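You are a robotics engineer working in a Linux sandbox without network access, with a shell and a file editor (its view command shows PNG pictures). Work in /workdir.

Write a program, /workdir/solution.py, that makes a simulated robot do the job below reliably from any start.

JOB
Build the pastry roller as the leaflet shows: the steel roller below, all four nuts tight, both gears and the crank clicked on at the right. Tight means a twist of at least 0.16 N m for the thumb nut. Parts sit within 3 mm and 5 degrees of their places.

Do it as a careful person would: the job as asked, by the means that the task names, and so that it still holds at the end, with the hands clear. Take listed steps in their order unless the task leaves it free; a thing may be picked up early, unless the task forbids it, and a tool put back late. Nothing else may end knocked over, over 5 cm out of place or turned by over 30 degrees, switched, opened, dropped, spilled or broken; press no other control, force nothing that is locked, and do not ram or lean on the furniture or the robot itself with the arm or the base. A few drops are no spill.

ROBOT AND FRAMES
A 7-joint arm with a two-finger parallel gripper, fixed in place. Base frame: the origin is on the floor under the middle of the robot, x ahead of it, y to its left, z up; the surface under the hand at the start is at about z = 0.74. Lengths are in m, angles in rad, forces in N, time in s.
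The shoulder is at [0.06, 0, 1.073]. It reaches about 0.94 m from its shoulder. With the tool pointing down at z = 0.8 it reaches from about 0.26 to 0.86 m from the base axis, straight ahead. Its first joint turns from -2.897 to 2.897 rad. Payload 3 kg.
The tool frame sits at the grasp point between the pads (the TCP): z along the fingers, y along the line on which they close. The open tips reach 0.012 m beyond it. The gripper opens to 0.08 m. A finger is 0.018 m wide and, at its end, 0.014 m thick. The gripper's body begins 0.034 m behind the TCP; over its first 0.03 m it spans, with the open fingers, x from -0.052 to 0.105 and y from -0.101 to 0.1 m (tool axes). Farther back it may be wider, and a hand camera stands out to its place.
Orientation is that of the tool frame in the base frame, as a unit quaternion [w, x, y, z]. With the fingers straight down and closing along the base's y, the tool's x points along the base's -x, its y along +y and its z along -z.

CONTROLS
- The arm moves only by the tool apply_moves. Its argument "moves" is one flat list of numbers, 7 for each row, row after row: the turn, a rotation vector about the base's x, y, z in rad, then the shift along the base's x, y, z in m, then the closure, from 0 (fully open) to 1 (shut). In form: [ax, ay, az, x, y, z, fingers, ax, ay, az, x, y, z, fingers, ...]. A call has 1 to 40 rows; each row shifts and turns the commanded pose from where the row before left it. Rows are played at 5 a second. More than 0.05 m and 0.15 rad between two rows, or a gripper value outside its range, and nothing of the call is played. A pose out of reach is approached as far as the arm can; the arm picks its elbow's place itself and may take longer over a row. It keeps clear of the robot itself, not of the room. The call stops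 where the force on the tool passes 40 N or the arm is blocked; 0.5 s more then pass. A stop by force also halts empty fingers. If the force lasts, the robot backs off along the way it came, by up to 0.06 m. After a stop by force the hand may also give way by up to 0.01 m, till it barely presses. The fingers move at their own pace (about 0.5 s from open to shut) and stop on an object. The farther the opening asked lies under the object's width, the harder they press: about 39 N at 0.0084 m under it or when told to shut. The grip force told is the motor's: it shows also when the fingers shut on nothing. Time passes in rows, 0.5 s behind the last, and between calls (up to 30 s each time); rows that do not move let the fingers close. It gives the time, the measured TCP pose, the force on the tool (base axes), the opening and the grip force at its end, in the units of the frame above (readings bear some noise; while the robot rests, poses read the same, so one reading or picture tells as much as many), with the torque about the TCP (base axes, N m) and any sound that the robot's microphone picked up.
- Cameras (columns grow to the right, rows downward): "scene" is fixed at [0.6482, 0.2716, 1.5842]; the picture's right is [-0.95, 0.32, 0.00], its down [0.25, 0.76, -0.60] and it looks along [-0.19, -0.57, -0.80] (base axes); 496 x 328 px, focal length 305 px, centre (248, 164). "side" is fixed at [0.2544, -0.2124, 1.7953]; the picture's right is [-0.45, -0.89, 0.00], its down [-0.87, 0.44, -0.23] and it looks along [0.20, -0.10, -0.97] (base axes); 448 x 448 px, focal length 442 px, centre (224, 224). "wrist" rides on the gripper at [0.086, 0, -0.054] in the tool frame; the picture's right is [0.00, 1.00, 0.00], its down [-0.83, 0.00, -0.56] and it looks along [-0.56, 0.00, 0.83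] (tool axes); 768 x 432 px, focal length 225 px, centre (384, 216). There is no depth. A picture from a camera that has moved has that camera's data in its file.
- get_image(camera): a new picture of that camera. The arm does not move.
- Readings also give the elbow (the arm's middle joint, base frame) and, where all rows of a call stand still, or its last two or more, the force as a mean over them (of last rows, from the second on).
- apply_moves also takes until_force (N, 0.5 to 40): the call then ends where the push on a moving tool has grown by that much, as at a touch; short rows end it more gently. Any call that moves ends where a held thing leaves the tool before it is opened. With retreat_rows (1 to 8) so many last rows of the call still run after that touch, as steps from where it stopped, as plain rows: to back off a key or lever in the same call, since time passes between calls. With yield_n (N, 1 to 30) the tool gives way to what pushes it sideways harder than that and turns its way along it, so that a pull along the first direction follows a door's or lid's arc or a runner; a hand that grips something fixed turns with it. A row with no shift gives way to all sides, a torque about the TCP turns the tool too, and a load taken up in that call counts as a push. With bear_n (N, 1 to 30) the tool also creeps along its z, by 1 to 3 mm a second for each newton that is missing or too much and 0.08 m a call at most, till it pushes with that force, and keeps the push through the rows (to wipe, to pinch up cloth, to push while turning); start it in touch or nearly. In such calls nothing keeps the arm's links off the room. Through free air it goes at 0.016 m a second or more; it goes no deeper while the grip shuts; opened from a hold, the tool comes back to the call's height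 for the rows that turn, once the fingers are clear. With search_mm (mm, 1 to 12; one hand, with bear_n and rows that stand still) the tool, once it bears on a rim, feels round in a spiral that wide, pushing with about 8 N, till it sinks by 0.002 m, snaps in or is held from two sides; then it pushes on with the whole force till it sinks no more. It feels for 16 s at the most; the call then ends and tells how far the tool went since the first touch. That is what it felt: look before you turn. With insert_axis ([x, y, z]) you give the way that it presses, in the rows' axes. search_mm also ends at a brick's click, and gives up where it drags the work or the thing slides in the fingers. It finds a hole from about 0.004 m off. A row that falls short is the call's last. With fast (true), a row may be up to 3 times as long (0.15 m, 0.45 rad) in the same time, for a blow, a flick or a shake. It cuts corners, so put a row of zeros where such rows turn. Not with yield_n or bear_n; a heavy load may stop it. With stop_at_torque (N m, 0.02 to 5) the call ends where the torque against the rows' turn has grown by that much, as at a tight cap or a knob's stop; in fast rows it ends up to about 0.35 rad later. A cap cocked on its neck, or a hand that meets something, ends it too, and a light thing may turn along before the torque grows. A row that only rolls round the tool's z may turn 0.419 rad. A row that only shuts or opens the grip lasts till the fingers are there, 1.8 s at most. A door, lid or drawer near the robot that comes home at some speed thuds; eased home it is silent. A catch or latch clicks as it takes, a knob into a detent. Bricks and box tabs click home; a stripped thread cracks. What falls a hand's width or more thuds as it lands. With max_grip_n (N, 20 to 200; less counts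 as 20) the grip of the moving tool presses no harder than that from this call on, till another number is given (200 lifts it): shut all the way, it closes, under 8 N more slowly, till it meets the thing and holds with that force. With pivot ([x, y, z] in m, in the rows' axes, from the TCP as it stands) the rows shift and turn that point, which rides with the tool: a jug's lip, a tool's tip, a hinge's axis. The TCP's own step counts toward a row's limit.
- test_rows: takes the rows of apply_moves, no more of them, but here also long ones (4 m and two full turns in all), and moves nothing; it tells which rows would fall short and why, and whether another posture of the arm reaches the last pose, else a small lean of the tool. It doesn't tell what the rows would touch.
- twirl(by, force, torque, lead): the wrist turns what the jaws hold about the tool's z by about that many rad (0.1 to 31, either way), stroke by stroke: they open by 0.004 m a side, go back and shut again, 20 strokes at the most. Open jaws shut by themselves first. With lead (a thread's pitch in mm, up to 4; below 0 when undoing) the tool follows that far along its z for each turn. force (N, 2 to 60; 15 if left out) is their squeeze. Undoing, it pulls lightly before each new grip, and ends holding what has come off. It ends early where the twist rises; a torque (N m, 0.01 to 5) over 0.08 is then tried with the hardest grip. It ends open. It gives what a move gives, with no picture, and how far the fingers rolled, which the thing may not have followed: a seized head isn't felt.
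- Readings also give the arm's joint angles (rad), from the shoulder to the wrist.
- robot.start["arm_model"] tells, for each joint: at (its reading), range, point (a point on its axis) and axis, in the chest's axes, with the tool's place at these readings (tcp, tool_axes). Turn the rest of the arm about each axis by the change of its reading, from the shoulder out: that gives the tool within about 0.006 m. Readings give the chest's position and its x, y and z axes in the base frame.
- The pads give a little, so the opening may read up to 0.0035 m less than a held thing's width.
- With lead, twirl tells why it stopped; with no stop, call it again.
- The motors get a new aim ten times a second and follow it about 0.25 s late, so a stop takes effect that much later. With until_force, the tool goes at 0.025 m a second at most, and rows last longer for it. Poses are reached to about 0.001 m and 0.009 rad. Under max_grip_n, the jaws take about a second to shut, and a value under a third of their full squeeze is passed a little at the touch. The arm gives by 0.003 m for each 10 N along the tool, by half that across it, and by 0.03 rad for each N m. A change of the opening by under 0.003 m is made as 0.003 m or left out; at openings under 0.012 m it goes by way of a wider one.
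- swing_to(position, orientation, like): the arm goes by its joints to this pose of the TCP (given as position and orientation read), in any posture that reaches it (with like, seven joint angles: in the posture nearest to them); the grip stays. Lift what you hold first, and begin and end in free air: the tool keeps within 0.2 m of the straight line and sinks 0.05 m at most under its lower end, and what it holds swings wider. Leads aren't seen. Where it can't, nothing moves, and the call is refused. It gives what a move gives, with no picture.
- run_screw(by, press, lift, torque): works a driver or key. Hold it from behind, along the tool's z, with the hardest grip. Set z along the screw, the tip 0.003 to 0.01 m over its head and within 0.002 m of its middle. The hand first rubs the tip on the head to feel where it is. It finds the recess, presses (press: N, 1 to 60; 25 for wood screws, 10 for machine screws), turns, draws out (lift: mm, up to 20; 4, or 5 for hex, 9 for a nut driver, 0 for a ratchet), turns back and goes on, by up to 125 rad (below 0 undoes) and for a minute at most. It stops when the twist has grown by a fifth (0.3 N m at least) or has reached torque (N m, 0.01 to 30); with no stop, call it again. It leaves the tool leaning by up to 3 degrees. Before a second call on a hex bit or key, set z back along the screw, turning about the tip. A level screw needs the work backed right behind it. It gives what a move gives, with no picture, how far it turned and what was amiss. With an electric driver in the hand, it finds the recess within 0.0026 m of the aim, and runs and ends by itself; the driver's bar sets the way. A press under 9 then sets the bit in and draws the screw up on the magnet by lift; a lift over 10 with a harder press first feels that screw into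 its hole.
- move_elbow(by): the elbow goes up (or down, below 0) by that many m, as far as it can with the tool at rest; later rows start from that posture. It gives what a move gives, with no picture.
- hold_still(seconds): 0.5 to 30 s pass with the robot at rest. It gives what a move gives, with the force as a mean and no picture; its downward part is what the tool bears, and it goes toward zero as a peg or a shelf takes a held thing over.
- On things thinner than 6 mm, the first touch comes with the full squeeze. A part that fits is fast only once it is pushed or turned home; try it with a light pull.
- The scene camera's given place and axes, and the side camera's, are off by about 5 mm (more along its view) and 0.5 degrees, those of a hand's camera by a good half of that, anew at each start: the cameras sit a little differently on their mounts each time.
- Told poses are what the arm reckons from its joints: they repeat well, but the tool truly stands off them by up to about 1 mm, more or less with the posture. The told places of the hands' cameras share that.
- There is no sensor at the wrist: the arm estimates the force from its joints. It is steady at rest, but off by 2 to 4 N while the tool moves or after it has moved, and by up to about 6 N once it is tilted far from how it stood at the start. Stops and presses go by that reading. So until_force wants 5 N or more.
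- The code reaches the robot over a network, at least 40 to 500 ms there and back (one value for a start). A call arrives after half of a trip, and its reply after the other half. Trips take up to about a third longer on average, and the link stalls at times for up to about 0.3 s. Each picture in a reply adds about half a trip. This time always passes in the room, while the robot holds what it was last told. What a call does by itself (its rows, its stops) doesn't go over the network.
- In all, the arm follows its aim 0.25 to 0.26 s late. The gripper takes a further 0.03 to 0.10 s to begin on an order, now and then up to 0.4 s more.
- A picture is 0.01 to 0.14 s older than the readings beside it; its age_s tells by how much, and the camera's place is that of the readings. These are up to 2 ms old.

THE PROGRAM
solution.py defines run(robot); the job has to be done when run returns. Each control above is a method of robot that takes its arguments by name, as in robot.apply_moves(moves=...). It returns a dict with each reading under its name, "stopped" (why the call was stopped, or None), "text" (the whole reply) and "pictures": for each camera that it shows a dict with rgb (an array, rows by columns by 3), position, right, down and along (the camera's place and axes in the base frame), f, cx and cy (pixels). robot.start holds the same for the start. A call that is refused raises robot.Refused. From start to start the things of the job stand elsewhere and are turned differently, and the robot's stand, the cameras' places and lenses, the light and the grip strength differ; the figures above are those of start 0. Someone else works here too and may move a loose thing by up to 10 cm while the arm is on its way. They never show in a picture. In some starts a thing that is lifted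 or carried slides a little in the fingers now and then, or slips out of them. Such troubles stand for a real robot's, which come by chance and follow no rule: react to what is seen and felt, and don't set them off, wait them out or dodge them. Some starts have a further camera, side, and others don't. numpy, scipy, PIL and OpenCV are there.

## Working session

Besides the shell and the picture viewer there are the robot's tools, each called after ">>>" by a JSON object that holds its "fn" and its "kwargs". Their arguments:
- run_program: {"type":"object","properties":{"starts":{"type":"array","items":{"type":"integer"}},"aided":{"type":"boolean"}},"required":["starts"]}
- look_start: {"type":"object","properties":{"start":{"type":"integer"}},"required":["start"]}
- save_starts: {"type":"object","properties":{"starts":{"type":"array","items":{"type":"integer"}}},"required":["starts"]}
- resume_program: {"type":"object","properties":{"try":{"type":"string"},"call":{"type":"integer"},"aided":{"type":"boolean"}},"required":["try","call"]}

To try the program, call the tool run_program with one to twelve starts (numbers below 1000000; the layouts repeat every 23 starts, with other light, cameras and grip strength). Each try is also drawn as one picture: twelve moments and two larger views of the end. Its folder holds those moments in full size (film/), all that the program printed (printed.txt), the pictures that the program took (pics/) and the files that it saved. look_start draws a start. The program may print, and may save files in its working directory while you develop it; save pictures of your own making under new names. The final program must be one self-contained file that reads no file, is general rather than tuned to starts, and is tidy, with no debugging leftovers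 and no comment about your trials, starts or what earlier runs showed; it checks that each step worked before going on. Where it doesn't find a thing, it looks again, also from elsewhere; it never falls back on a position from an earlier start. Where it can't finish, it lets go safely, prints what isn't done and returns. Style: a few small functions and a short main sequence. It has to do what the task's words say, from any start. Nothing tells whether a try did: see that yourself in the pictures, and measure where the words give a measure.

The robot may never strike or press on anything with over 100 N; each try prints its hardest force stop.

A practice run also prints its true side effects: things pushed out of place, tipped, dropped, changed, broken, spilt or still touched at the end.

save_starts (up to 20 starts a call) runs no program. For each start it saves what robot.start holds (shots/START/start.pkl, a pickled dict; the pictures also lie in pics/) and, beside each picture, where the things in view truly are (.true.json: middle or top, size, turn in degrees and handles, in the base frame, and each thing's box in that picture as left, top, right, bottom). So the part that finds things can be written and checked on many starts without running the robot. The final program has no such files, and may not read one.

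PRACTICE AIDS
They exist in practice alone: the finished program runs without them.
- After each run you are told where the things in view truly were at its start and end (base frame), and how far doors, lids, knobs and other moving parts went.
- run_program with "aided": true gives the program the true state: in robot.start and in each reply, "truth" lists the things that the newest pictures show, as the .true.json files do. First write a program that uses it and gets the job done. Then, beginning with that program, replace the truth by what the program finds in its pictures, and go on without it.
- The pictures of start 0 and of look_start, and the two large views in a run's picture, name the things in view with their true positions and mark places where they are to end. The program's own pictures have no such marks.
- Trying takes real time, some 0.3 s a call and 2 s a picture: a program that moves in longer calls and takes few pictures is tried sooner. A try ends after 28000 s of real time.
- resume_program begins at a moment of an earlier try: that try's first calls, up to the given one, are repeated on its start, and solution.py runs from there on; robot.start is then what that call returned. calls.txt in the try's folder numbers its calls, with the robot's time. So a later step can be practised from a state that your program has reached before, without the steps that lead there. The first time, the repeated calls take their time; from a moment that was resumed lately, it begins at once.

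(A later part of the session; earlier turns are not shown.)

```bash
cd /workdir; ls; wc -l src/*.py dev/*; tail -40 runs/027_start6/log.txt
```

```text
__pycache__
dev
pics
runs
shots
solution.py
src
start0
tmp
   176 src/a_geometry.py
   170 src/b_parts.py
   162 src/c_vision.py
   122 src/c_vision2.py
   137 src/d_arm.py
   145 src/e_room.py
   154 src/e_search.py
   201 src/f_plan.py
   283 src/g_steps.py
    44 dev/aid.py
     5 dev/build.py
    26 dev/data.py
     4 dev/ed.py
    31 dev/full.py
     2 dev/lg.sh
     8 dev/lib.py
    19 dev/look.py
    15 dev/m1.py
    11 dev/m2.py
    40 dev/m3.py
    37 dev/m4.py
    88 dev/meas.py
     1 dev/mk.sh
     2 dev/r_all.py
     3 dev/r_res.py
    18 dev/rec.py
    24 dev/rehearse.py
     3 dev/res.sh
     9 dev/sheet.py
    23 dev/t_survey.py
    10 dev/t_survey2.py
    16 dev/truthroom.py
    42 dev/x1.py
    22 dev/x2.py
    73 dev/x3.py
    11 dev/x4.py
     9 dev/x5.py
    16 dev/x6.py
     9 dev/x7.py
    42 dev/x_common.py
    15 dev/x_res.py
  2228 total
#111 plan blue gear True 1.4 [ -0. -160.  -0.  10.  0.  3.] 
#115 relook 0.67 [-0. -0. -0.1 0.1 0.5 0. ] 
#117 grip None -1.6 
#119 sight 0.4 0.52 [-0.1 0.7 0.2 2.2 -0.2 -1.3] [30]
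#123 sight 0.44 0.48 [ 0.  0.1 -0. -0. -0. -0. ] [31]
#123 base 0.39 0.38 [ 0.  0.1 -0.4 -0.3] [ 0. -0. -0.5 -0.2] 
#125 sight 0.29 0.43 [ 0. -1.1 -0.1 -4.5 0.1 3.9] [32]
#127 sight 0.37 0.38 [-0. 0. 0. -0. -0. 0.] [33]
#129 sight 0.48 0.45 [-0. -0. 0. 0. 0. -0.] [34]
#129 went -1.7 0.0 [-1.2, -3.1, 2.4] 2 
#132 inspect 0.54 [-0.  0.8 0. -0.7 -0.6 -0. ] [35]
#144 base 0.58 0.58 [-0.1 0.1 0.4 0. ] [-0.1 0.1 0.4 0. ] 
#144 again 0.68 [ 0.  0.2 0.2 -0.3 -0.6 0.1] [36]
#144 TRUE [ 2.5 -0.6 -2. ] 
#144 SEAT 17 crank cpu 53 wall 192 
#144 plan crank True 2.3 [ 89. -12. -12. 38.  3. -60.] 
#148 relook 0.45 [-0. -0.5 -0. -0.5 -0.1 -0.5] 
#149 TROUBLE the crank is not as it was [37]
#150 inspect 0.23 [-89.8  0.1  0.5 24.5 -0.6 -0.2] [38]
#162 base 0.51 0.51 [ 0.1 -0.2 -0.5 -0.2] [ 0.2 -0.3 -0.5 -0.2] 
#162 again 0.03 [-179.9  -0.2  -0.9  -1.3  -0.5  0.6] [39]
#174 plan crank True 2.3 [ 89. -12. -12. 38.  3. -60.] 
#178 relook 0.45 [-0.1 -0.5 -0. -0.3 0. -0.6] 
#180 grip None -1.2 
#182 sight 0.55 0.59 [ 0.3 0.8 -0.3 -0.7 -0.1 -1.3] [40]
#186 sight 0.59 0.64 [-0.  0.1 -0.1 0.1 -0. -0.3] [41]
#186 base 0.59 0.4 [ 0.1 1.8 0.1 -0.3] [ 2.4 1.4 -3.2 -0. ] 
#188 sight 0.61 0.64 [-0.  0.1 -0.  0.1 -0.1 -0.1] [42]
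#190 sight 0.63 0.69 [-0.1 0.1 0.  0.2 -0. -0.1] [43]
#192 sight 0.55 0.69 [-2.5 2.  1.3 -0.1 -0.1 1.5] [44]
#192 went 1.7 0.0 [2.1, -7.0, -2.7] 2 
#195 inspect 0.24 [-27.5 -0.  -0.2 -0.7  0.4  1.7] [45]
#207 base 0.55 0.55 [-0.2 -1.3 0.4 0.4] [-0.2 -1.4 0.4 0.5] 
#207 again 0.03 [120.1 -1.  -1.1 -0.5  0.1  0.7] [46]
#208 TROUBLE the crank is not on its guide [47]
#209 inspect 0.09 [120.3 -1.3 -1.2 -0.5 -0.3  0.5] [48]
#221 base 0.56 0.56 [-0. -0.3 -0.5 0.2] [-0. -0.3 -0.5 0.2] 
#221 again 0.09 [-43.9  0.1  0.2  0.  -0.3 -0.7] [49]
#234 TROUBLE the crank cannot be gripped [50]
#234 GAVE UP the crank cannot be gripped 
```

```bash
cd /workdir; cat src/a_geometry.py src/b_parts.py
```

```text
"""Builds the pastry roller: finds each part by its edges, plans a grip, fits it, checks it."""
import collections
import functools
import itertools

import cv2
import numpy as np
from scipy.spatial.distance import cdist
from scipy.spatial.transform import Rotation

MM = 0.001
X, Y, Z = np.eye(3)


# ---------------------------------------------------------------- poses

def pose(rotation=np.eye(3), position=(0, 0, 0)):
    result = np.eye(4)
    result[:3, :3], result[:3, 3] = rotation, position
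    return result


def shift(vector):
    return pose(position=vector)


def at(x=0, y=0, z=0):
    """A shift given in mm."""
    return shift(np.array([x, y, z]) * MM)


def turn(axis, degrees):
    return pose(Rotation.from_rotvec(np.radians(degrees) * np.asarray(axis, float)).as_matrix())


def inverse(frame):
    return pose(frame[:3, :3].T, -frame[:3, :3].T @ frame[:3, 3])


def carry(frame, points):
    return points @ frame[:3, :3].T + frame[:3, 3]


def unit(vectors):
    return vectors / np.maximum(np.linalg.norm(vectors, axis=-1, keepdims=True), 1e-12)


def twist(start, end):
    """The turn and the shift, in the outer axes, that lead from one pose to another."""
    rotation = Rotation.from_matrix(end[:3, :3] @ start[:3, :3].T).as_rotvec()
    return np.r_[rotation, end[:3, 3] - start[:3, 3]]


def twisted(frame, step):
    return pose(Rotation.from_rotvec(step[:3]).as_matrix() @ frame[:3, :3], frame[:3, 3] + step[3:])


def apart(first, second):
    """Distance in metres and angle in degrees between two poses."""
    step = twist(first, second)
    return np.linalg.norm(step[3:]), np.degrees(np.linalg.norm(step[:3]))


# ---------------------------------------------------------------- shapes (sizes in mm)

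def box(x, y, z):
    """A solid from three spans; a single number is a width about zero."""
    spans = np.array([(-s / 2, s / 2) if np.isscalar(s) else s for s in (x, y, z)]) * MM
    return spans.min(1), spans.max(1), -1


def rod(axis, span, diameter, at=(0, 0, 0)):
    spans = [span if i == axis else (at[i] - diameter / 2, at[i] + diameter / 2) for i in range(3)]
    return (*box(*spans)[:2], axis)


def line(start, end, spacing=4 * MM):
    count = int(np.clip(round(np.linalg.norm(end - start) / spacing), 2, 24))
    points = start + np.outer((np.arange(count) + 0.5) / count, end - start)
    return np.c_[points, np.tile(unit(end - start), (count, 1))]


def ring(axis, centre, radius):
    count = 16 if radius < 7 * MM else 24 if radius < 15 * MM else 40
    angle = (np.arange(count)[:, None] + 0.5) * 2 * np.pi / count
    u, v = np.eye(3)[(axis + 1) % 3], np.eye(3)[(axis + 2) % 3]
    return np.c_[centre + radius * (np.cos(angle) * u + np.sin(angle) * v), np.cos(angle) * v - np.sin(angle) * u]


def hole(axis, centre, diameter):
    return ring(axis, np.array(centre) * MM, diameter / 2 * MM)


def solid_edges(low, high, axis):
    if axis >= 0:
        radius = (high - low)[axis - 1] / 2
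        ends = [np.where(np.arange(3) == axis, end, (low + high) / 2) for end in (low, high)]
        return [ring(axis, end, radius) for end in ends]
    corners = [np.where(bits, high, low) for bits in itertools.product((0, 1), repeat=3)]
    return [line(corners[i], corners[i + d]) for d in (1, 2, 4) for i in range(8) if not i & d]


def solid_skin(low, high, axis):
    spacing = max(5 * MM, np.max(high - low) / 40)
    ticks = [np.linspace(a, b, int((b - a) / spacing) + 2 + (axis not in (-1, i))) for i, (a, b) in enumerate(zip(low, high))]
    points = np.stack(np.meshgrid(*ticks), -1).reshape(-1, 3)
    points = points[((points == low) | (points == high)).any(1)]
    if axis >= 0:
        out = (points - (low + high) / 2) * (np.arange(3) != axis)
        points += unit(out) * np.abs(out).max(1, keepdims=True) - out
    return points


class Shape:
    """Boxes and rods along the axes of a part's own frame, with the edges that they show."""

    def __init__(self, solids, marks=(), plain=()):
        self.low, self.high, self.axis = (np.array(column) for column in zip(*solids, *plain))
        self.edges = np.vstack([edge for solid in solids for edge in solid_edges(*solid)] + list(marks))
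        self.rods = [solid for solid in solids if solid[2] >= 0]
        self.solids, self.heart = [*solids, *plain], (self.low[0] + self.high[0]) / 2
        self.corners = np.vstack([np.where(bits, self.high, self.low) for bits in itertools.product((0, 1), repeat=3)])

    def skin(self):
        return np.vstack([solid_skin(*solid) for solid in self.solids])

    def lying(self, rotation):
        """The pose in which the shape, turned so, touches the floor of its frame."""
        return shift(-carry(rotation, self.skin)[:, 2].min() * Z) @ rotation

    def gap(self, points):
        """The distance of the nearest point from the shape, up to 4 cm; below zero if it lies within."""
        points = points[((points > self.low.min(0) - 0.04) & (points < self.high.max(0) + 0.04)).all(1)]
        middle, half = points[:, None] - (self.low + self.high) / 2, (self.high - self.low) / 2
        beyond = np.abs(middle) - half
        for i in np.flatnonzero(self.axis >= 0):
            axis = self.axis[i]
            beyond[:, i, axis - 1] = np.hypot(middle[:, i, axis - 1], middle[:, i, axis - 2]) - half[i, axis - 1]
            beyond[:, i, axis - 2] = -1
        return np.min(np.linalg.norm(np.maximum(beyond, 0), axis=2) + np.minimum(beyond.max(2), 0), initial=0.04)

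    def hides(self, points, eye, grow=-0.2 * MM):
        """Which of the points lie in or behind the shape, as seen from the eye."""
        ray = eye - points
        ray = np.where(np.abs(ray) < 1e-9, 1e-9, ray)[:, None]
        first = (self.low - grow - points[:, None]) / ray
        second = (self.high + grow - points[:, None]) / ray
        near = np.maximum(np.minimum(first, second).max(2), 0)
        far = np.minimum(np.maximum(first, second).min(2), 1)
        for i in np.flatnonzero(self.axis >= 0):
            across = np.arange(3) != self.axis[i]
            start, way = (points - (self.low[i] + self.high[i]) / 2)[:, across], ray[:, 0, across]
            radius = (self.high[i] - self.low[i])[across][0] / 2 + grow
            square = (way ** 2).sum(1)
            middle = -(start * way).sum(1) / square
            half = np.sqrt(np.maximum(middle ** 2 - ((start ** 2).sum(1) - radius ** 2) / square, 0))
            near[:, i], far[:, i] = np.maximum(near[:, i], middle - half), np.minimum(far[:, i], middle + half)
        return (far > near).any(1)

    def contours(self, eye):
        """Points and directions of all edges, with the outlines that the rods show to the eye."""
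        edges = [self.edges]
        for low, high, axis in self.rods:
            along, radius = np.eye(3)[axis], (high - low)[axis - 1] / 2
            centre, half = (low + high) / 2, along * (high - low) / 2
            sight = (eye - centre) * (1 - along)
            cosine = min(radius / max(np.linalg.norm(sight), 1e-9), 1)
            for sign in (1, -1):
                out = cosine * unit(sight) + sign * np.sqrt(1 - cosine ** 2) * np.cross(along, unit(sight))
                edges.append(line(centre + radius * out - half, centre + radius * out + half))
        return np.vstack(edges)

    def outline(self, eye):
        edges = self.contours(eye)
        return edges[~self.hides(edges[:, :3], eye)]


# ---------------------------------------------------------------- the parts (sizes in mm)

POSTS = [(x, y) for x in (-85, 85) for y in (-30, 30)]
POST_TOP = 173 * MM
UPRIGHT, HALF_TURN, UPSIDE_DOWN = np.eye(4), turn(Z, 180), turn(X, 180)
ALL_ROUND = range(-180, 180, 15)
Hold = collections.namedtuple('Hold', 'frame width cost')


def holds(centre, width, closing, approach, tilts=ALL_ROUND, cost=0.0):
    """Tool poses in a part's frame about one closing line, with the hand either way round."""
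    ways = [(side * closing, turn(closing, tilt)[:3, :3] @ approach) for tilt in tilts for side in (1, -1)]
    return [Hold(at(*centre) @ pose(np.array([np.cross(y, z), y, z]).T), width * MM, cost) for y, z in ways]


def pushes(face, tilts):
    """Tool poses in which the fingers, astride the shaft, touch a hub's outer face with the corners of their tips."""
    return [hold for tilt in tilts
            for hold in holds(carry(turn(Y, tilt), np.array([9, 0, 11.6])) + face * X, 5, Y, -Z, [tilt])]


def spins(axis):
    return [turn(axis, angle) for angle in ALL_ROUND if angle]


class Kind:
    """A sort of part, with its shape, its paint and its holds.

    Rests are its poses as it comes with the kit. It can also lie on the bare table, or lean on something.
    Twins are the turns that leave it looking the same; fits are further turns in which it goes on its seat.
    """

    def __init__(self, name, shape, paint, rests, lies=(), leans=(), twins=(), fits=(), holds=(), pushes=(), light=False):
        self.name, self.shape, self.paint, self.light = name, shape, paint, light
        self.holds, self.pushes = holds, pushes
        self.twins, self.fits = np.array([UPRIGHT, *twins]), np.array([UPRIGHT, *fits])
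        self.rests, self.lies = rests, [shape.lying(rotation) for rotation in lies]
        self.postures = rests + [frame for frame in self.lies + [shape.lying(rotation) for rotation in leans]
                                 if not any(np.allclose(frame, rest, atol=MM) for rest in rests)]

    def alike(self, first, second):
        """Whether the part looks the same when turned as in either pose."""
        return np.abs((first @ self.twins - second)[:, :3, :3]).max((1, 2)).min() < 0.01


def block(name, height, paint, grooves):
    top = height / 2
    marks = [hole(2, (0, y, z), 9.2) for y in (-30, 30) for z in (-top, top)]
    for side in grooves:
        marks += [line(np.array([-8, y, side * top]) * MM, np.array([8, y, side * top]) * MM) for y in (-6.3, 6.3)]
        arcs = np.vstack([hole(0, (x, 0, side * top), 12.6) for x in (-8, 8)])
        marks.append(arcs[np.abs(arcs[:, 2]) < top * MM])
    shape = Shape([box(16, 84, height)], marks)
    for side in grooves:
        points, along_y = shape.edges[:, :3] / MM, np.abs(shape.edges[:, 4]) > 0.999
        shape.edges = shape.edges[~(along_y & (np.abs(points[:, 1]) < 6.3) & (side * points[:, 2] > top - 0.1))]
    grips = [hold for y in (0, 15, 33) for z in (top - 5, 5 - top) for hold in holds((0, y, z), 16, X, -Z, cost=y / 30)]
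    grips += [hold for y in (15, 33) for x in (-8, 8) for hold in holds((x, y, 0), height, Z, -X, cost=1.5)]
    flips = [UPSIDE_DOWN, turn(Y, 180)] if len(grooves) == 2 else []
    lies = [UPRIGHT, turn(Y, 90), turn(X, 90)] + [UPSIDE_DOWN] * (not flips)
    return Kind(name, shape, paint, [at(z=top)], lies, twins=[HALF_TURN] + flips, holds=grips,
                pushes=holds((0, 0, top + 11.6), -10, X, -Z, [0]), light=True)


def roller(name, reach, paint):
    shape = Shape([rod(0, 120, 40), rod(0, (60, 76), 18), rod(0, (-76, -60), 18), rod(0, (76, 94), 12),
                   rod(0, (-96, -76), 12), rod(0, (94, reach), 10)])
    grips = [hold for x in (0, -15, 15) for hold in holds((x, 0, 0), 40, Y, -Z, range(-30, 31, 15), abs(x) / 15)]
    return Kind(name, shape, paint, [at(z=28)], [UPRIGHT], twins=spins(X), holds=grips)


def gear(name, paint):
    shape = Shape([rod(0, 12, 42.5), rod(0, (6, 14), 22)], [hole(0, (x, 0, 0), 10.4) for x in (-6, 14)])
    grips = holds((9.5, 0, 3), 41, Y, -Z, range(20, 76, 5)) + holds((12, 0, 5), 41, Y, -Z, range(35, 61, 5), 0.2)
    grips += holds((5, 0, 5), 41, Y, -Z, (10, 15, 20), 0.3) + holds((0, 0, 5), 41, Y, -Z, (-15, 0), 1)
    grips += holds((-3, 0, 6), 41, Y, -Z, range(-60, -29, 5), 1)
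    return Kind(name, shape, paint, [at(z=28)], [turn(Y, -90), turn(Y, 90)], twins=spins(X), holds=grips,
                pushes=pushes(14, range(10, 61, 5)))


def feed_table():
    shape = Shape([box(116, 54, (32, 36)), box(40, 8, (-52, 32)), box((-58, -54.5), 54, (36, 52)),
                   box((54.5, 58), 54, (36, 52))])
    grips = holds((0, 0, 39), 54, Y, -Z, range(-45, 46, 15))
    grips += [hold for y in (-18, 0, 18) for z in (50, 53)
              for hold in holds((56.2, y, z), 3.5, X, -Z, range(-90, 91, 15), z / 30)]
    grips += [hold for z in (-30, 0) for hold in holds((0, 0, z), 40, X, Z, range(-120, 121, 15), 2)]
    tipped = turn(X, 74.7)
    leans = [turn(X, pitch) @ turn(Z, roll) for pitch in (60, 75, 88) for roll in (-14, 0, 14)]
    return Kind('feed table', shape, 'steel', [at(z=52), at(z=62), shape.lying(tipped)], [tipped, UPSIDE_DOWN], leans,
                [HALF_TURN], holds=grips, pushes=holds((0, 0, 47.6), -10, Y, -Z, [0]))


def cross_bar():
    shape = Shape([box(196, 20, 8)], [hole(2, (x, 0, z), 9.3) for x in (-85, 85) for z in (-4, 4)])
    grips = [hold for x in (0, -20, 20) for z in (5, 10)
             for hold in holds((x, 0, z), 20, Y, -Z, range(-45, 46, 15), abs(x) / 20 + z / 10)]
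    return Kind('cross bar', shape, 'red', [at(z=16)], [UPRIGHT], twins=[HALF_TURN, UPSIDE_DOWN, turn(Y, 180)],
                holds=grips, pushes=holds((0, 0, 15.6), -10, Y, -Z, [0]))


def thumb_nut():
    shape = Shape([rod(2, (-3.5, 8.5), 27.6), rod(2, (-8.5, -3.5), 18)], [hole(2, (0, 0, z), 8.6) for z in (-8.5, 8.5)])
    grips = holds((0, 0, 5.5), 28, Y, -Z, (0,)) + holds((0, 0, 9), 28, Y, -Z, range(-50, 51, 10), 3)
    grips += holds((4, 0, -8), 28, Y, Z, range(-50, -29, 5), 3)
    return Kind('thumb nut', shape, 'black', [at(z=8.5)], [UPRIGHT, turn(Y, 90), UPSIDE_DOWN], twins=spins(Z), holds=grips)


def crank():
    shape = Shape([rod(0, (21, 64), 22, (0, 0, -60)), rod(0, (0, 23), 22), box((15, 20), 13, (-66, -11))],
                  [hole(0, (0, 0, 0), 10)])
    sides = [turn(X, 90), turn(X, -90)]
    grips = [hold for side in (1, -1) for hold in holds((38, 3 * side, -60), 22, Z, -side * Y, range(-45, 46, 15))]
    return Kind('crank', shape, 'wood', [shape.lying(side) for side in sides], sides, fits=spins(X), holds=grips,
                pushes=pushes(23, range(10, 61, 5)))


BASE = Kind('base', Shape(
    [box(216, (-72, 66), (0, 14)), box(52.6, (-63.3, -42.7), (14, 52.5))]
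    + [box((x - 9.3, x + 9.3), 87, (14, 62)) for x in (-85, 85)]
    + [rod(2, (62, 172.5), 8, (x, y, 0)) for x, y in POSTS],
    solid_edges(*box(41, (-57.5, -48.5), (45, 52.5))) + [hole(2, (x, y, 173.4), 6.2) for x, y in POSTS]),
    'teal', [UPRIGHT])
LEAFLET = Kind('leaflet', Shape([box(420, (0, 2), (0, 300))]), 'cream', [at(z=4) @ turn(X, -30)])
HOLDER = Kind('holder', Shape([box(80, 70, (0, 10)), box(53, 21, (10, 40))], solid_edges(*box(41, 9, (30, 40)))),
              'wood', [UPRIGHT], twins=[HALF_TURN])
BOTTOM, DOUBLE = block('bottom bearing', 22, 'yellow', [1]), block('double bearing', 41.6, 'white', [1, -1])
COVER = block('bearing cover', 24, 'black', [-1])
STEEL, WOODEN = roller('steel roller', 137, 'steel'), roller('wooden roller', 113, 'brown')
YELLOW, BLUE = gear('yellow gear', 'yellow'), gear('blue gear', 'blue')
FEED, BAR, NUT, CRANK = feed_table(), cross_bar(), thumb_nut(), crank()

# The low wooden stands on which some parts come.
RACK, CRADLE, TRESTLE = (Kind('stand', Shape([box(x, y, (0, 6))]), 'wood', [UPRIGHT])
                         for x, y in ((144, 76), (54, 64), (130, 56)))
STANDS = {STEEL: RACK, WOODEN: RACK, YELLOW: CRADLE, BLUE: CRADLE, BAR: TRESTLE}

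# A seat: the part's place on the base, the way in, how far before its place the part meets its guide,
# how far before its place it may be let go to slide the rest, how far short it may stop, and the push in N.
Seat = collections.namedtuple('Seat', 'kind frame way entry slide leeway push', defaults=(0, 2.5 * MM, 12))
PITCH, CLICKING = 1.25, (BLUE, YELLOW, CRANK)


def on_posts(kind, x, y, z):
    top, bottom = z * MM + kind.shape.high[:, 2].max(), z * MM + kind.shape.low[:, 2].min()
    return Seat(kind, at(x, y, z), -Z, POST_TOP - bottom, max(POST_TOP - top - 4 * MM, 0))


SEATS = [*(on_posts(BOTTOM, x, 0, 73) for x in (-85, 85)),
         Seat(STEEL, at(z=84), -Z, 10 * MM, 0),
         Seat(FEED, at(0, -53, 66), -Z, 38.5 * MM, 22 * MM),
         *(on_posts(DOUBLE, x, 0, 104.7) for x in (-85, 85)),
         Seat(WOODEN, at(z=125.3), -Z, 10 * MM, 0),
         *(on_posts(COVER, x, 0, 137.3) for x in (-85, 85)),
         *(on_posts(BAR, 0, y, 153.5) for y in (30, -30)),
         *(on_posts(NUT, x, y, 166)._replace(leeway=11.5 * MM, push=10) for x, y in POSTS),
         Seat(YELLOW, at(100, 0, 84), -X, 43 * MM, 27 * MM),
         Seat(BLUE, at(100, 0, 125.3), -X, 19 * MM),
         Seat(CRANK, at(114, 0, 84), -X, 23 * MM)]
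KIT = collections.Counter([seat.kind for seat in SEATS] + [HOLDER])


def with_part(assembly, seat):
    """The base as it looks with one more part in its place."""
    offset, part = seat.frame[:3, 3], seat.kind.shape
    shape = Shape(assembly.shape.solids + [(low + offset, high + offset, axis) for low, high, axis in part.solids])
    shape.edges = np.vstack([assembly.shape.edges, part.edges + np.r_[offset, 0, 0, 0]])
    return Kind(assembly.name, shape, assembly.paint, assembly.rests)
```

```bash
cd /workdir; cat src/g_steps.py
```

```text
# ---------------------------------------------------------------- taking and letting go

SHOVES = either_way((0, 0, 0, 9, 0, 0), (0, 0, 0, 0, 9, 0), (0, 0, 12, 0, 0, 0))
SLIDES = either_way((0, 9, 0, 0, 0, 0), (0, 0, 0, 7, 0, 0), (0, 0, 0, 0, 0, 5), (0, 20, 0, 0, 0, 0), (0, 0, 0, 15, 0, 0))


def relook(room, thing):
    """Measures a loose thing anew from the hand's present place; gives the pose change that this makes."""
    view, others, before = room.look(), room.others(thing), thing.frame
    merit = refit(thing, view, ON_TABLE, others, SHOVES) * min(1, 2 * paint_share(thing, [view], others))
    note('relook', round(merit, 2), rel(before, thing.frame).round(1))
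    if merit < FAIR:
        thing.frame = before
        if not thing.fresh:
            room.forget(thing)
            raise Trouble(f'the {thing.kind.name} is not as it was')
    distance, angle = apart(before, thing.frame)
    if distance > 6 * MM or angle > 8:
        raise Trouble(f'the {thing.kind.name} has moved')
    return thing.frame @ inverse(before)


def withdraw(room, distance=0.05):
    """Takes the open hand out by the first straight way that is clear, or else by the roomiest."""
    arm, cloud = room.arm, room.cloud()

    def roominess(way):
        poses = [shift(step * way) @ arm.tool for step in np.linspace(6 * MM, distance, 7)]
        reached = arm.model.solve(poses[-1], arm.joints) is not None
        return min(MARGIN, *(room.clearance(tool, arm.opening, cloud) for tool in poses)) - (not reached)

    back, inward = -arm.tool[:3, 2], unit((arm.model.shoulder - arm.tool[:3, 3]) * (1, 1, 0))
    way = max([back, Z, unit(back + Z), unit(back * (1, 1, 0)), unit(Z + inward)], key=roominess)
    arm.move(shift(distance * way) @ arm.aim, pace=0.015)


def sight(room):
    """Measures how the held thing sits in the fingers, believing in a slide only on good grounds; gives the picture."""
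    view, thing, before = room.look(), room.held, room.in_hand
    slid, others, axes = Thing(thing.kind, thing.frame), room.others(), view.tool[:3, :3]
    merit = fit(thing, [view], STEADY, others, (4, 3, 2, 1.5, 1.5), axes)
    other = refit(slid, view, IN_HAND, others, SLIDES, axes)
    if other > max(merit + 0.06, DOUBTFUL):
        thing.frame = slid.frame
    room.in_hand = inverse(view.tool) @ thing.frame
    note('sight', round(merit, 2), round(other, 2), rel(inverse(before), inverse(room.in_hand)).round(1), view=view)
    return view


def pick(room, plan):
    """Takes a thing as planned and lifts it."""
    arm, thing, width = room.arm, plan.thing, plan.hold.width
    arm.opening = plan.pick.opening
    room.travel(plan.pick.tool @ at(z=-50), plan.pick.tool)
    tool = relook(room, thing) @ plan.pick.tool
    thing.fresh = False
    stopped = arm.steer(tool, pace=0.01, until_force=12)
    if not stopped or apart(tool, arm.tool)[0] < 3 * MM:
        arm.jaws(*np.arange(arm.opening - 3 * MM, width - 3 * MM, -3 * MM), 0, 0)
    note('grip', stopped, round((arm.width - width) / MM, 1))
    if not width - 4.5 * MM < arm.width < width + 2 * MM or arm.width < 1.5 * MM:
        thing.misses.append(plan.pick.tool)
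        arm.jaws(plan.pick.opening)
        room.forget(thing)
        raise Trouble(f'the grip on the {thing.kind.name} failed')
    room.held, room.in_hand, room.grip, room.origin = thing, inverse(plan.hold.frame), width, thing.frame
    room.expect_free(arm.move(shift(0.045 * Z) @ arm.aim, pace=0.015))
    sight(room)


def let_go(room):
    room.held = None
    room.arm.jaws(room.grip + 2 * MM, room.grip + PLAY)
    withdraw(room)


def hover(room, goal):
    """Brings the held thing to where its way to the goal begins; gives the picture, its place and the stance."""
    hold = Hold(inverse(room.in_hand), room.grip, 0)
    stance = best_place(room, hold, goal._replace(margin=0.3 * MM), room.cloud())
    if stance.cost == np.inf:
        raise Trouble(f'the {room.held.kind.name} does not sit well in the hand')
    target = stance.tool @ room.in_hand
    room.travel(*(shift(-back * goal.way) @ stance.tool for back in (goal.lead, stance.short)))
    return sight(room), target, stance.short


def put_down(room, goal):
    """Sets the held thing down at a resting place."""
    thing, target = room.held, hover(room, goal)[1]
    room.arm.steer(shift(-2 * MM * Z) @ target @ inverse(room.in_hand), pace=0.005, until_force=8)
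    room.expect_held()
    thing.frame = target
    let_go(room)


# ---------------------------------------------------------------- fitting

HOME, TWIST = 1.9 * MM, 0.25


def track_base(room, views):
    """Follows the base through small shifts; tells whether the pictures show it about where it was."""
    others = [thing for thing in room.things if thing is not room.base]
    steady, shifted = Thing(room.base.kind, room.base.frame), Thing(room.base.kind, room.base.frame)
    merit = fit(steady, views, (0.05, 0.05, 0.2, 1.5, 1.5, 0.5), others, (4, 3, 2, 1.5, 1.5))
    other = fit(shifted, views, (0.1, 0.1, 5, 5, 5, 0.5), others, (16, 12, 8, 6, 4, 3, 2, 1.5, 1.5))
    note('base', round(merit, 2), round(other, 2), rel(room.base.frame, steady.frame).round(1)[2:], rel(room.base.frame, shifted.frame).round(1)[2:])
    if max(merit, other) > DOUBTFUL:
        room.move_base(shifted.frame if other > merit + 0.05 else steady.frame)
    return max(merit, other) > DOUBTFUL


def lacking(room, thing, seat):
    """How far a thing stands before its seat, along the way in."""
    return (inverse(room.base.frame) @ thing.frame - seat.frame)[:3, 3] @ -seat.way


def insert(room, seat):
    """Lines the held part up with its guide by sight and pushes it along; tells whether it went."""
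    arm, thing, goal = room.arm, room.held, goal_at(room, seat)
    view, target, short = hover(room, goal)
    target = inverse(room.base.frame) @ target
    track_base(room, [view])

    def tool_at(back):
        return room.base.frame @ shift(-back * seat.way) @ target @ inverse(room.in_hand)

    def went():
        room.expect_held()
        sight(room)
        note('went', round(lacking(room, thing, seat) / MM, 1), round(short / MM, 1), arm.reply['force'], arm.snaps)
        return lacking(room, thing, seat) < short + seat.leeway

    for back in (14 * MM, 4 * MM):
        room.expect_free(arm.steer(tool_at(seat.entry + back), pace=0.01))
        sight(room)
    arm.steer(tool_at(short or -3 * MM), pace=0.005, until_force=seat.push)
    if went():
        return True
    if lacking(room, thing, seat) > seat.entry - 3 * MM:
        arm.move(rest=3, bear_n=10, search_mm=4, insert_axis=goal.way.tolist())
        room.expect_held()
    rest = lacking(room, Thing(thing.kind, arm.tool @ room.in_hand), seat) - (short or -3 * MM)
    arm.move(shift(rest * goal.way) @ arm.aim, pace=0.004, until_force=seat.push)
    if went():
        return True
    arm.move(shift((lacking(room, thing, seat) - goal.lead) * goal.way) @ arm.aim, pace=0.01)
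    room.expect_held()
    return False


def deliver(room, seat):
    thing, snaps = room.held, room.arm.snaps
    if not any(insert(room, seat) for _ in range(3)):
        raise Trouble(f'the {thing.kind.name} does not go on')
    thing.seat, thing.fast = seat, room.arm.snaps > snaps
    let_go(room)


def match_on_guide(room, seat, views):
    """The part on the guide of a seat that best explains the pictures, as (merit, thing)."""
    others = [thing for thing in room.others() if thing.seat is not seat]
    backs = np.arange(0, seat.entry + 2 * MM, 3 * MM if len(seat.kind.fits) == 1 else 8 * MM)
    things = [Thing(seat.kind, room.base.frame @ shift(-back * seat.way) @ seat.frame @ spin)
              for back in backs for spin in seat.kind.fits]
    return max(((settle(thing, views, others, (2,) * 6) - 0.04 * (lacking(room, thing, seat) > HOME), thing)
                for thing in things), key=score)


def inspect(room, seat):
    """Finds how far the part on a seat's guide is from home, looking from more sides if it seems not to be."""
    views = [room.look()]
    merit, seen = match_on_guide(room, seat, views)
    note('inspect', round(merit, 2), rel(room.base.frame @ seat.frame, seen.frame).round(1), view=views[0], things=[seen])
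    if merit < SURE or lacking(room, seen, seat) > HOME:
        views = looks(room, seen.heart, ((-60, 55), (0, 50), (60, 55)), 0.2)
        track_base(room, views)
        merit, seen = match_on_guide(room, seat, views)
        note('again', round(merit, 2), rel(room.base.frame @ seat.frame, seen.frame).round(1), view=views[-1], things=[seen])
    return seen if merit > FAIR else None


def press_home(room, thing):
    """Pushes a part along its guide with the fingertips."""
    arm, goal, cloud = room.arm, goal_at(room, thing.seat), room.cloud(thing)
    goal, snaps = goal._replace(lead=lacking(room, thing, thing.seat) + 15 * MM), arm.snaps
    goal = goal._replace(slide=0 if thing.kind in CLICKING else goal.lead - 18 * MM)
    stance = min((best_place(room, push, goal, cloud) for push in thing.kind.pushes), key=score, default=Stance(np.inf))
    if stance.cost < np.inf:
        arm.opening = stance.opening
        start, end = (shift(-back * goal.way) @ stance.tool for back in (goal.lead, stance.short or -4 * MM))
        room.travel(start, end)
        stopped = arm.move(end, pace=0.004, until_force=16)
        note('pressed', round(stance.cost, 1), bool(stopped), arm.reply['force'], arm.snaps, view=True)
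        thing.fast = thing.fast or arm.snaps > snaps
        arm.move(start, pace=0.01)


def tighten(room, nut):
    """Runs a nut down its post till the twist is reached."""
    arm, height = room.arm, lacking(room, nut, nut.seat)
    stance = best_place(room, NUT.holds[0], goal_at(room, nut.seat), room.cloud(nut))
    arm.opening = stance.opening
    room.travel(shift((height + 0.03) * Z) @ stance.tool, stance.tool)
    for _ in range(6):
        room.expect_free(arm.steer(shift(height * Z) @ stance.tool, pace=0.01))
        stopped = arm.act('twirl', by=15, lead=PITCH, torque=TWIST)
        height = max(height - arm.reply['fingers rolled'] / (2 * np.pi) * PITCH * MM, 0)
        note('twirl', stopped, arm.reply['fingers rolled'], round(height / MM, 1), round((arm.tool - stance.tool)[2, 3] / MM, 1))
        if stopped:
            nut.fast = 'torque asked for' in stopped
            break
    withdraw(room)


def secure(room, seat):
    """Checks the part on a seat; tells whether it is home and fast, and otherwise works on it."""
    thing, seen = room.seated(seat), inspect(room, seat)
    if not seen or lacking(room, seen, seat) > seat.entry - 3 * MM:
        room.forget(thing)
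        raise Trouble(f'the {seat.kind.name} is not on its guide')
    thing.frame = seen.frame
    if lacking(room, thing, seat) < HOME and (thing.fast or seat.kind not in (NUT, *CLICKING)):
        return True
    if seat.kind is NUT:
        tighten(room, thing)
    elif seat.kind.pushes:
        press_home(room, thing)
    else:
        thing.seat, thing.fresh = None, True
    return False


def recover(room, seat):
    """Frees the hand after a trouble, putting back what it holds; notices a part that fell onto its guide."""
    if room.held:
        frames = [room.origin, *resting_places(room, room.held)]
        hold, cloud = Hold(inverse(room.in_hand), room.grip, 0), room.cloud()
        goals = (Goal(frame @ room.held.kind.twins) for frame in frames)
        put_down(room, next(goal for goal in goals if best_place(room, hold, goal, cloud).cost < np.inf))
    elif room.clearance(room.arm.tool, room.arm.opening, room.cloud()) < 20 * MM:
        withdraw(room)
    if seat.kind in room.lost and np.linalg.norm(room.lost[seat.kind] - room.base.heart) < 0.3:
        seen = inspect(room, seat)
        if seen and lacking(room, seen, seat) < seat.entry - 3 * MM:
            seen.seat = seat
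            room.things.append(seen)
            del room.lost[seat.kind]


def fetch(room, seat):
    """Moves one part: to the seat if that can be, else so as to prepare that."""
    for kind in list(room.lost):
        find_near(room, kind)
    if not room.loose(seat.kind):
        find(room, seat.kind)
    plan = plan_step(room, seat)
    if not plan:
        raise Trouble(f'the {seat.kind.name} cannot be gripped')
    note('plan', plan.thing.kind.name, bool(plan.goal.seat), round(plan.cost, 1), rel(np.eye(4), plan.hold.frame).round(0))
    pick(room, plan)
    if plan.goal.seat:
        deliver(room, seat)
    else:
        put_down(room, plan.goal)


def fill(room, seat):
    for _ in range(12):
        try:
            if not room.seated(seat):
                fetch(room, seat)
            elif secure(room, seat):
                return room.merge(room.seated(seat))
        except Trouble as trouble:
            print(f'{seat.kind.name}: {trouble}')
            note('TROUBLE', str(trouble), view=True)
            if 'cannot be' in str(trouble): raise
            recover(room, seat)
    raise Trouble(f'the {seat.kind.name} is not fitted')
```

```bash
cd /workdir; cat src/c_vision.py src/c_vision2.py
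```

```text
# ---------------------------------------------------------------- seeing

MOUNT = at(86.2, 0, -55.5) @ turn(Y, -34.2) @ turn(Z, 90)
ON_TABLE = (0.2, 0.2, 20, 20, 20, 0.5)
ANYWHERE = (10, 10, 10, 10, 10, 10)
IN_HAND = (2, 8, 2, 6, 1, 5)
STEADY = (0.4, 0.7, 0.4, 0.7, 0.3, 0.5)
MOUNTING = (0.5, 0.5, 0.5, 4, 4, 4)

# A paint: the ranges of its hue in degrees, of its saturation, and of its brightness beside that of the table.
PAINTS = {'red': ((-20, 14), (0.3, 1), (0.3, 9)), 'brown': ((5, 33), (0.15, 0.85), (0.15, 1.1)),
          'wood': ((18, 44), (0.2, 0.85), (0.3, 9)), 'yellow': ((35, 62), (0.3, 1), (0.25, 9)),
          'teal': ((145, 195), (0.18, 1), (0.2, 9)), 'blue': ((200, 260), (0.15, 1), (0.15, 9)),
          'black': ((-30, 330), (0, 0.25), (0, 0.58)), 'white': ((-30, 330), (0, 0.2), (0.42, 9)),
          'steel': ((-30, 330), (0, 0.2), (0.35, 9)), 'cream': ((-30, 330), (0, 0.25), (0.6, 9))}


class Thing:
    """One part, where it is believed to be, the seat that it fills, and the tool poses that failed on it."""

    def __init__(self, kind, frame):
        self.kind, self.frame, self.seat, self.misses = kind, frame, None, []
        self.fresh = self.fast = False

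    @property
    def skin(self):
        return carry(self.frame, self.kind.shape.skin)

    def gap(self, points):
        return self.kind.shape.gap(carry(inverse(self.frame), points))

    @property
    def heart(self):
        return carry(self.frame, self.kind.shape.heart)

    def hides(self, points, eye, grow=-0.2 * MM):
        local = inverse(self.frame)
        return self.kind.shape.hides(carry(local, points), carry(local, eye), grow)


def fingers(width):
    half = width / 2 / MM
    return [box(x, (side * (half + inner), side * (half + outer)), z) for side in (1, -1)
            for x, inner, outer, z in ((18, 0, 14, (-8, 11.6)), (20, 2, 21, (-20, -8)), (22, 3, 28, (-35, -20)))]


class View:
    """A picture of the hand's camera. The lens is the camera's true pose in the frame of the told one."""

    def __init__(self, picture, width, lens):
        axes = np.array([picture['right'], picture['down'], picture['along']]).T
        self.told = pose(Rotation.from_matrix(axes).as_matrix(), picture['position'])
        self.tool, self.camera = self.told @ inverse(MOUNT), self.told @ lens
        self.focal, self.centre = picture['f'], np.array([picture['cx'], picture['cy']]) - 0.5
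        self.image = cv2.GaussianBlur(np.asarray(picture['rgb'], np.float32), (0, 0), 0.6)
        self.size = np.array(self.image.shape[1::-1])
        self.hand = width and Shape([box(42, 206, (-100, -35)), *fingers(width)])

    def edge_distance(self):
        """For each of eight directions, how far each pixel lies from an edge that runs about that way."""
        right, down = (cv2.Sobel(self.image, cv2.CV_32F, *order) for order in ((1, 0), (0, 1)))
        doubled = np.arctan2((2 * right * down).sum(2), (right ** 2 - down ** 2).sum(2))
        edges = cv2.Canny(self.image.astype(np.uint8), 20, 40, L2gradient=True) > 0
        masks = [edges & (np.cos(doubled - way * np.pi / 4) > 0.75) for way in range(8)]
        return np.array([cv2.distanceTransform(np.uint8(~mask), cv2.DIST_L2, 3) for mask in masks])

    def colours(self):
        """Hue, saturation and brightness, with the grey of the table taken as white."""
        samples = self.image[::4, ::4].reshape(-1, 3)
        greys = samples[(samples.min(1) > 0.85 * samples.max(1)) & (samples.min(1) > 90)]
        grey = np.percentile(greys, 60, axis=0) if len(greys) else 160
        colours = cv2.cvtColor(np.float32((self.image + 1) / grey), cv2.COLOR_RGB2HSV)
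        colours[..., 0] = (colours[..., 0] + 30) % 360 - 30
        return colours

    def painted(self, points, paint):
        """Which of the points show in a paint's colour."""
        (low, high), (columns, rows) = np.transpose(PAINTS[paint]), self.pixels(points)
        return ((self.colours[rows, columns] >= low) & (self.colours[rows, columns] <= high)).all(-1)

    def project(self, points):
        local = carry(inverse(self.camera), points)
        return local[..., :2] / np.maximum(local[..., 2:], 1e-3) * self.focal + self.centre

    def pixels(self, points):
        return np.moveaxis(np.clip(self.project(points) + 0.5, 0, self.size - 1).astype(int), -1, 0)

    def sees(self, points, others=()):
        """Which points lie in the picture, with neither the hand nor other things before them."""
        pixels = self.project(points)
        seen = ((pixels > 4) & (pixels < self.size - 5)).all(1)
        if self.hand:
            seen[seen] = ~self.hand.hides(carry(inverse(self.tool), points[seen]), MOUNT[:3, 3], 2.5 * MM)
        for other in others:
            seen[seen] = ~other.hides(points[seen], self.camera[:3, 3])
        return seen

    def outline(self, thing, others=()):
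        """The thing's visible edges, as points and directions in its own frame."""
        edges = thing.kind.shape.outline(carry(inverse(thing.frame), self.camera[:3, 3]))
        return edges[self.sees(carry(thing.frame, edges[:, :3]), others)]

    def normals(self, frame, edges):
        pixels = self.project(carry(frame, edges[:, :3]))
        along = unit(self.project(carry(frame, edges[:, :3] + 1e-4 * edges[:, 3:])) - pixels)
        return pixels, along[:, ::-1] * (1, -1)

    def offsets(self, pixels, normals, reach):
        """How far along each normal the picture has an edge, and how far that edge can be trusted."""
        steps = np.arange(-reach - 1, reach + 1.01, 0.5)
        grid, along = pixels[:, None] + steps[:, None] * normals[:, None], normals[:, None, ::-1] * (1, -1)
        profile = sum(cv2.remap(self.image, (grid + side * along).astype(np.float32), None, cv2.INTER_CUBIC)
                      for side in (-1, 0, 1)) / 3
        slope = np.linalg.norm(profile[:, 2:] - profile[:, :-2], axis=2)
        peak = (slope[:, 1:-1] >= slope[:, :-2]) & (slope[:, 1:-1] > slope[:, 2:])
        merit = peak * np.sqrt(slope[:, 1:-1]) * np.exp(-(steps[2:-2] / reach) ** 2)
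        best = merit.argmax(1)
        before, here, after = (slope[np.arange(len(best)), best + i] for i in range(3))
        offsets = steps[best + 2] + 0.25 * (before - after) / np.minimum(before - 2 * here + after, -1e-6)
        return np.clip(offsets, -reach, reach), np.clip((here - 3) / 10, 0, 1) * (merit.max(1) > 0)

    def equations(self, frame, edges, reach):
        """How the edges move in the picture with a twist of the thing and of the lens, and how far they should."""
        pixels, normals = self.normals(frame, edges)
        points = carry(frame, edges[:, :3])
        local = carry(inverse(self.camera), points)
        slope = np.c_[normals, -(normals * local[:, :2]).sum(1) / local[:, 2]] * self.focal / local[:, 2:]
        outer = slope @ self.camera[:3, :3].T
        return np.c_[np.cross(points - frame[:3, 3], outer), outer, -np.cross(local, slope), -slope,
                     np.transpose(self.offsets(pixels, normals, reach))]


def fit(thing, views, slack, others=(), reaches=(8, 6, 4, 3, 2, 1.5, 1.5), axes=np.eye(3), lens_slack=(0,) * 6):
    """Moves the thing, and the lens if it has slack, till its edges lie on those in the pictures.

    A slack holds the likely errors: three turns in degrees and three shifts in mm, along the given axes.
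    Tells the share of the edges that were matched.
    """
    units = np.tile(np.repeat([np.radians(1), MM], 3), 2) * np.r_[slack, lens_slack]
    basis = np.eye(12)
    basis[:3, :3] = basis[3:6, 3:6] = axes
    basis, total, share = basis * units, np.zeros(12), 0.0
    for count, reach in enumerate(reaches):
        if count % 3 == 0:
            outlines = [(view, view.outline(thing, others)) for view in views]
        rows = [view.equations(thing.frame, edges, reach) for view, edges in outlines if len(edges)]
        if sum(map(len, rows)) < 12:
            return 0.0
        rows, step = np.vstack(rows), np.zeros(12)
        slopes, offsets, trust = rows[:, :12] @ basis, rows[:, 12], rows[:, 13]
        for _ in range(5):
            weights = trust / (1 + ((offsets - slopes @ step) / (0.25 * reach)) ** 2) / reach
            step = np.linalg.solve((slopes.T * weights) @ slopes + np.eye(12), (slopes.T * weights) @ offsets - total)
        total, change = total + step, basis @ step
        thing.frame, share = twisted(thing.frame, change[:6]), np.mean(trust * (np.abs(offsets - slopes @ step) < 0.8))
        for view in views:
            view.camera = view.camera @ twisted(np.eye(4), change[6:])
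    return share


# ---------------------------------------------------------------- finding things

DOUBTFUL, FAIR, SURE = 0.33, 0.48, 0.62


@functools.lru_cache(4000)
def rough_outline(shape, eye):
    edges = shape.outline(np.array(eye))
    return edges[::len(edges) // 60 + 1]


def disc(radius, spacing):
    ticks = np.arange(-(radius // spacing), radius // spacing + 1) * spacing
    spots = np.stack(np.meshgrid(ticks, ticks, [0]), -1).reshape(-1, 3)
    return spots[np.linalg.norm(spots, axis=1) <= radius]


def likeness(view, shape, frame, shifts, blur):
    """For each shift of a pose, how near the shape's edges come to edges of the picture that run the same way."""
    eye = carry(inverse(frame), view.camera[:3, 3])
    edges = rough_outline(shape, tuple(np.round(eye / 0.06) * 0.06 + MM))
    normals = view.normals(frame, edges)[1]
    ways = np.round(np.arctan2(normals[:, 1], normals[:, 0]) * 8 / np.pi).astype(int) % 8
    columns, rows = view.pixels(carry(frame, edges[:, :3]) + shifts[:, None])
    reach = max(1.5 * blur * view.focal / np.linalg.norm(eye), 2)
    return np.maximum(1 - view.edge_distance[ways, rows, columns] / reach, 0).mean(1)


def scan(view, shape, frame, spots, headings, blur):
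    """The best poses from turning a shape about its heart and putting that over the spots, as (likeness, pose)."""
    middle, found = spots.mean(0), []
    centred = shift(-carry(frame, shape.heart) * (1, 1, 0)) @ frame
    for heading in headings:
        turned = shift(middle) @ turn(Z, heading) @ centred
        scores = likeness(view, shape, turned, spots - middle, blur)
        found += [(scores[i], shift(spots[i] - middle) @ turned) for i in np.argsort(-scores)[:3]]
    return found


def guesses(view, kind, rest, middle, radius, others):
    """Poses near a place, at its height, in which a resting part would look much like what the picture shows."""
    shape, rest = kind.shape, shift(middle * Z) @ rest
    blur = max(3 * MM, 0.07 * np.linalg.norm(shape.corners - shape.heart, axis=1).max())
    hearts = middle * (1, 1, 0) + disc(radius, 1.3 * blur) + carry(rest, shape.heart) * Z
    hearts = hearts[view.painted(hearts[:, None] + blur * np.array([X, -X, Y, -Y]), kind.paint).any(1)]
    spots = hearts[view.sees(hearts, others)] * (1, 1, 0)
    period = min([angle for angle in (15, 180) if kind.alike(turn(Z, angle) @ rest, rest)] + [360])
    cells = np.round(spots / 0.12) @ (1, 1000, 0)
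    rough = [guess for cell in np.unique(cells)
             for guess in scan(view, shape, rest, spots[cells == cell], range(0, period, 10), blur)]
    fine = []
    for _, frame in strongest(rough, shape, 4, 2 * blur):
        spots = carry(frame, shape.heart) * (1, 1, 0) + disc(1.5 * blur, 0.3 * blur)
        for way in range(0, period, 180):
            fine.append(max(scan(view, shape, frame, spots, way + np.arange(-6, 7, 2), 0.4 * blur), key=score))
    return fine


def score(entry):
    return entry[0]


def strongest(scored, shape, count, spacing):
    """The best of the scored poses, no two of them nearly the same."""
    kept, corners = [], []
    for entry in sorted(scored, key=score, reverse=True):
        here = carry(entry[1], np.array([shape.heart, shape.corners[0]]))
        if len(kept) < count and all(np.abs(here - there).max() > spacing for there in corners):
            kept.append(entry)
            corners.append(here)
    return kept


def paint_share(thing, views, others):
    """How much of what shows of the thing's main solid has its paint."""
    points = solid_skin(*thing.kind.shape.solids[0])
    points = carry(thing.frame, points[::len(points) // 150 + 1])
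    inward = 0.1 * thing.heart + 0.9 * points
    marks = [view.painted(inward[view.sees(points, [thing, *others])], thing.kind.paint) for view in views]
    return np.concatenate(marks + [[0]]).mean()


def best_views(views, thing, others, count):
    """The views that see a thing from nearest by and most from above."""
    corners = carry(thing.frame, thing.kind.shape.corners[::len(thing.kind.shape.solids)])
    seeing = [view for view in views if view.sees(0.7 * corners + 0.3 * thing.heart, others).sum() > 2]
    sights = [view.camera[:3, 3] - thing.heart for view in seeing]
    return [seeing[i] for i in np.argsort([sight @ sight / max(sight[2], MM) for sight in sights])[:count]]


def settle(thing, views, others, slack=ON_TABLE):
    """Fits a thing to the pictures that show it best; tells how well its edges and its paint agree with them."""
    views = best_views(views, thing, others, 3)
    share = fit(thing, views, slack, others, reaches=(5, 4, 3, 2, 1.5, 1.5))
    return share * min(1, 1.5 * paint_share(thing, views, others))


def candidates(kind, rests, places, views, others, slack=ON_TABLE):
    """Things of a kind that the views may show at the places (view, middle, radius), the best first."""
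    scored = [guess for view, middle, radius in places for rest in rests
              for guess in guesses(view, kind, rest, middle, radius, others)]
    things = [Thing(kind, frame) for _, frame in strongest(scored, kind.shape, 10 + 2 * len(rests), 3 * MM)]
    return sorted([(settle(thing, views, others, slack), thing) for thing in things], key=score, reverse=True)


def refit(thing, view, slack, others, nudges, axes=np.eye(3)):
    """Fits a thing to one picture, from nudged poses too unless it matches well at once; tells how well."""
    best, start = 0.0, thing.frame
    for nudge in [np.zeros(6), *nudges]:
        trial = Thing(thing.kind, twisted(start, np.r_[axes @ np.radians(nudge[:3]), axes @ nudge[3:] * MM]))
        share = fit(trial, [view], slack, others, (12, 8, 6, 4, 3, 2, 1.5, 1.5), axes)
        if share > best + 0.04:
            best, thing.frame = share, trial.frame
        if best > 0.75:
            break
    return best


def either_way(*steps):
    return [sign * np.array(step) for step in steps for sign in (1, -1)]
```

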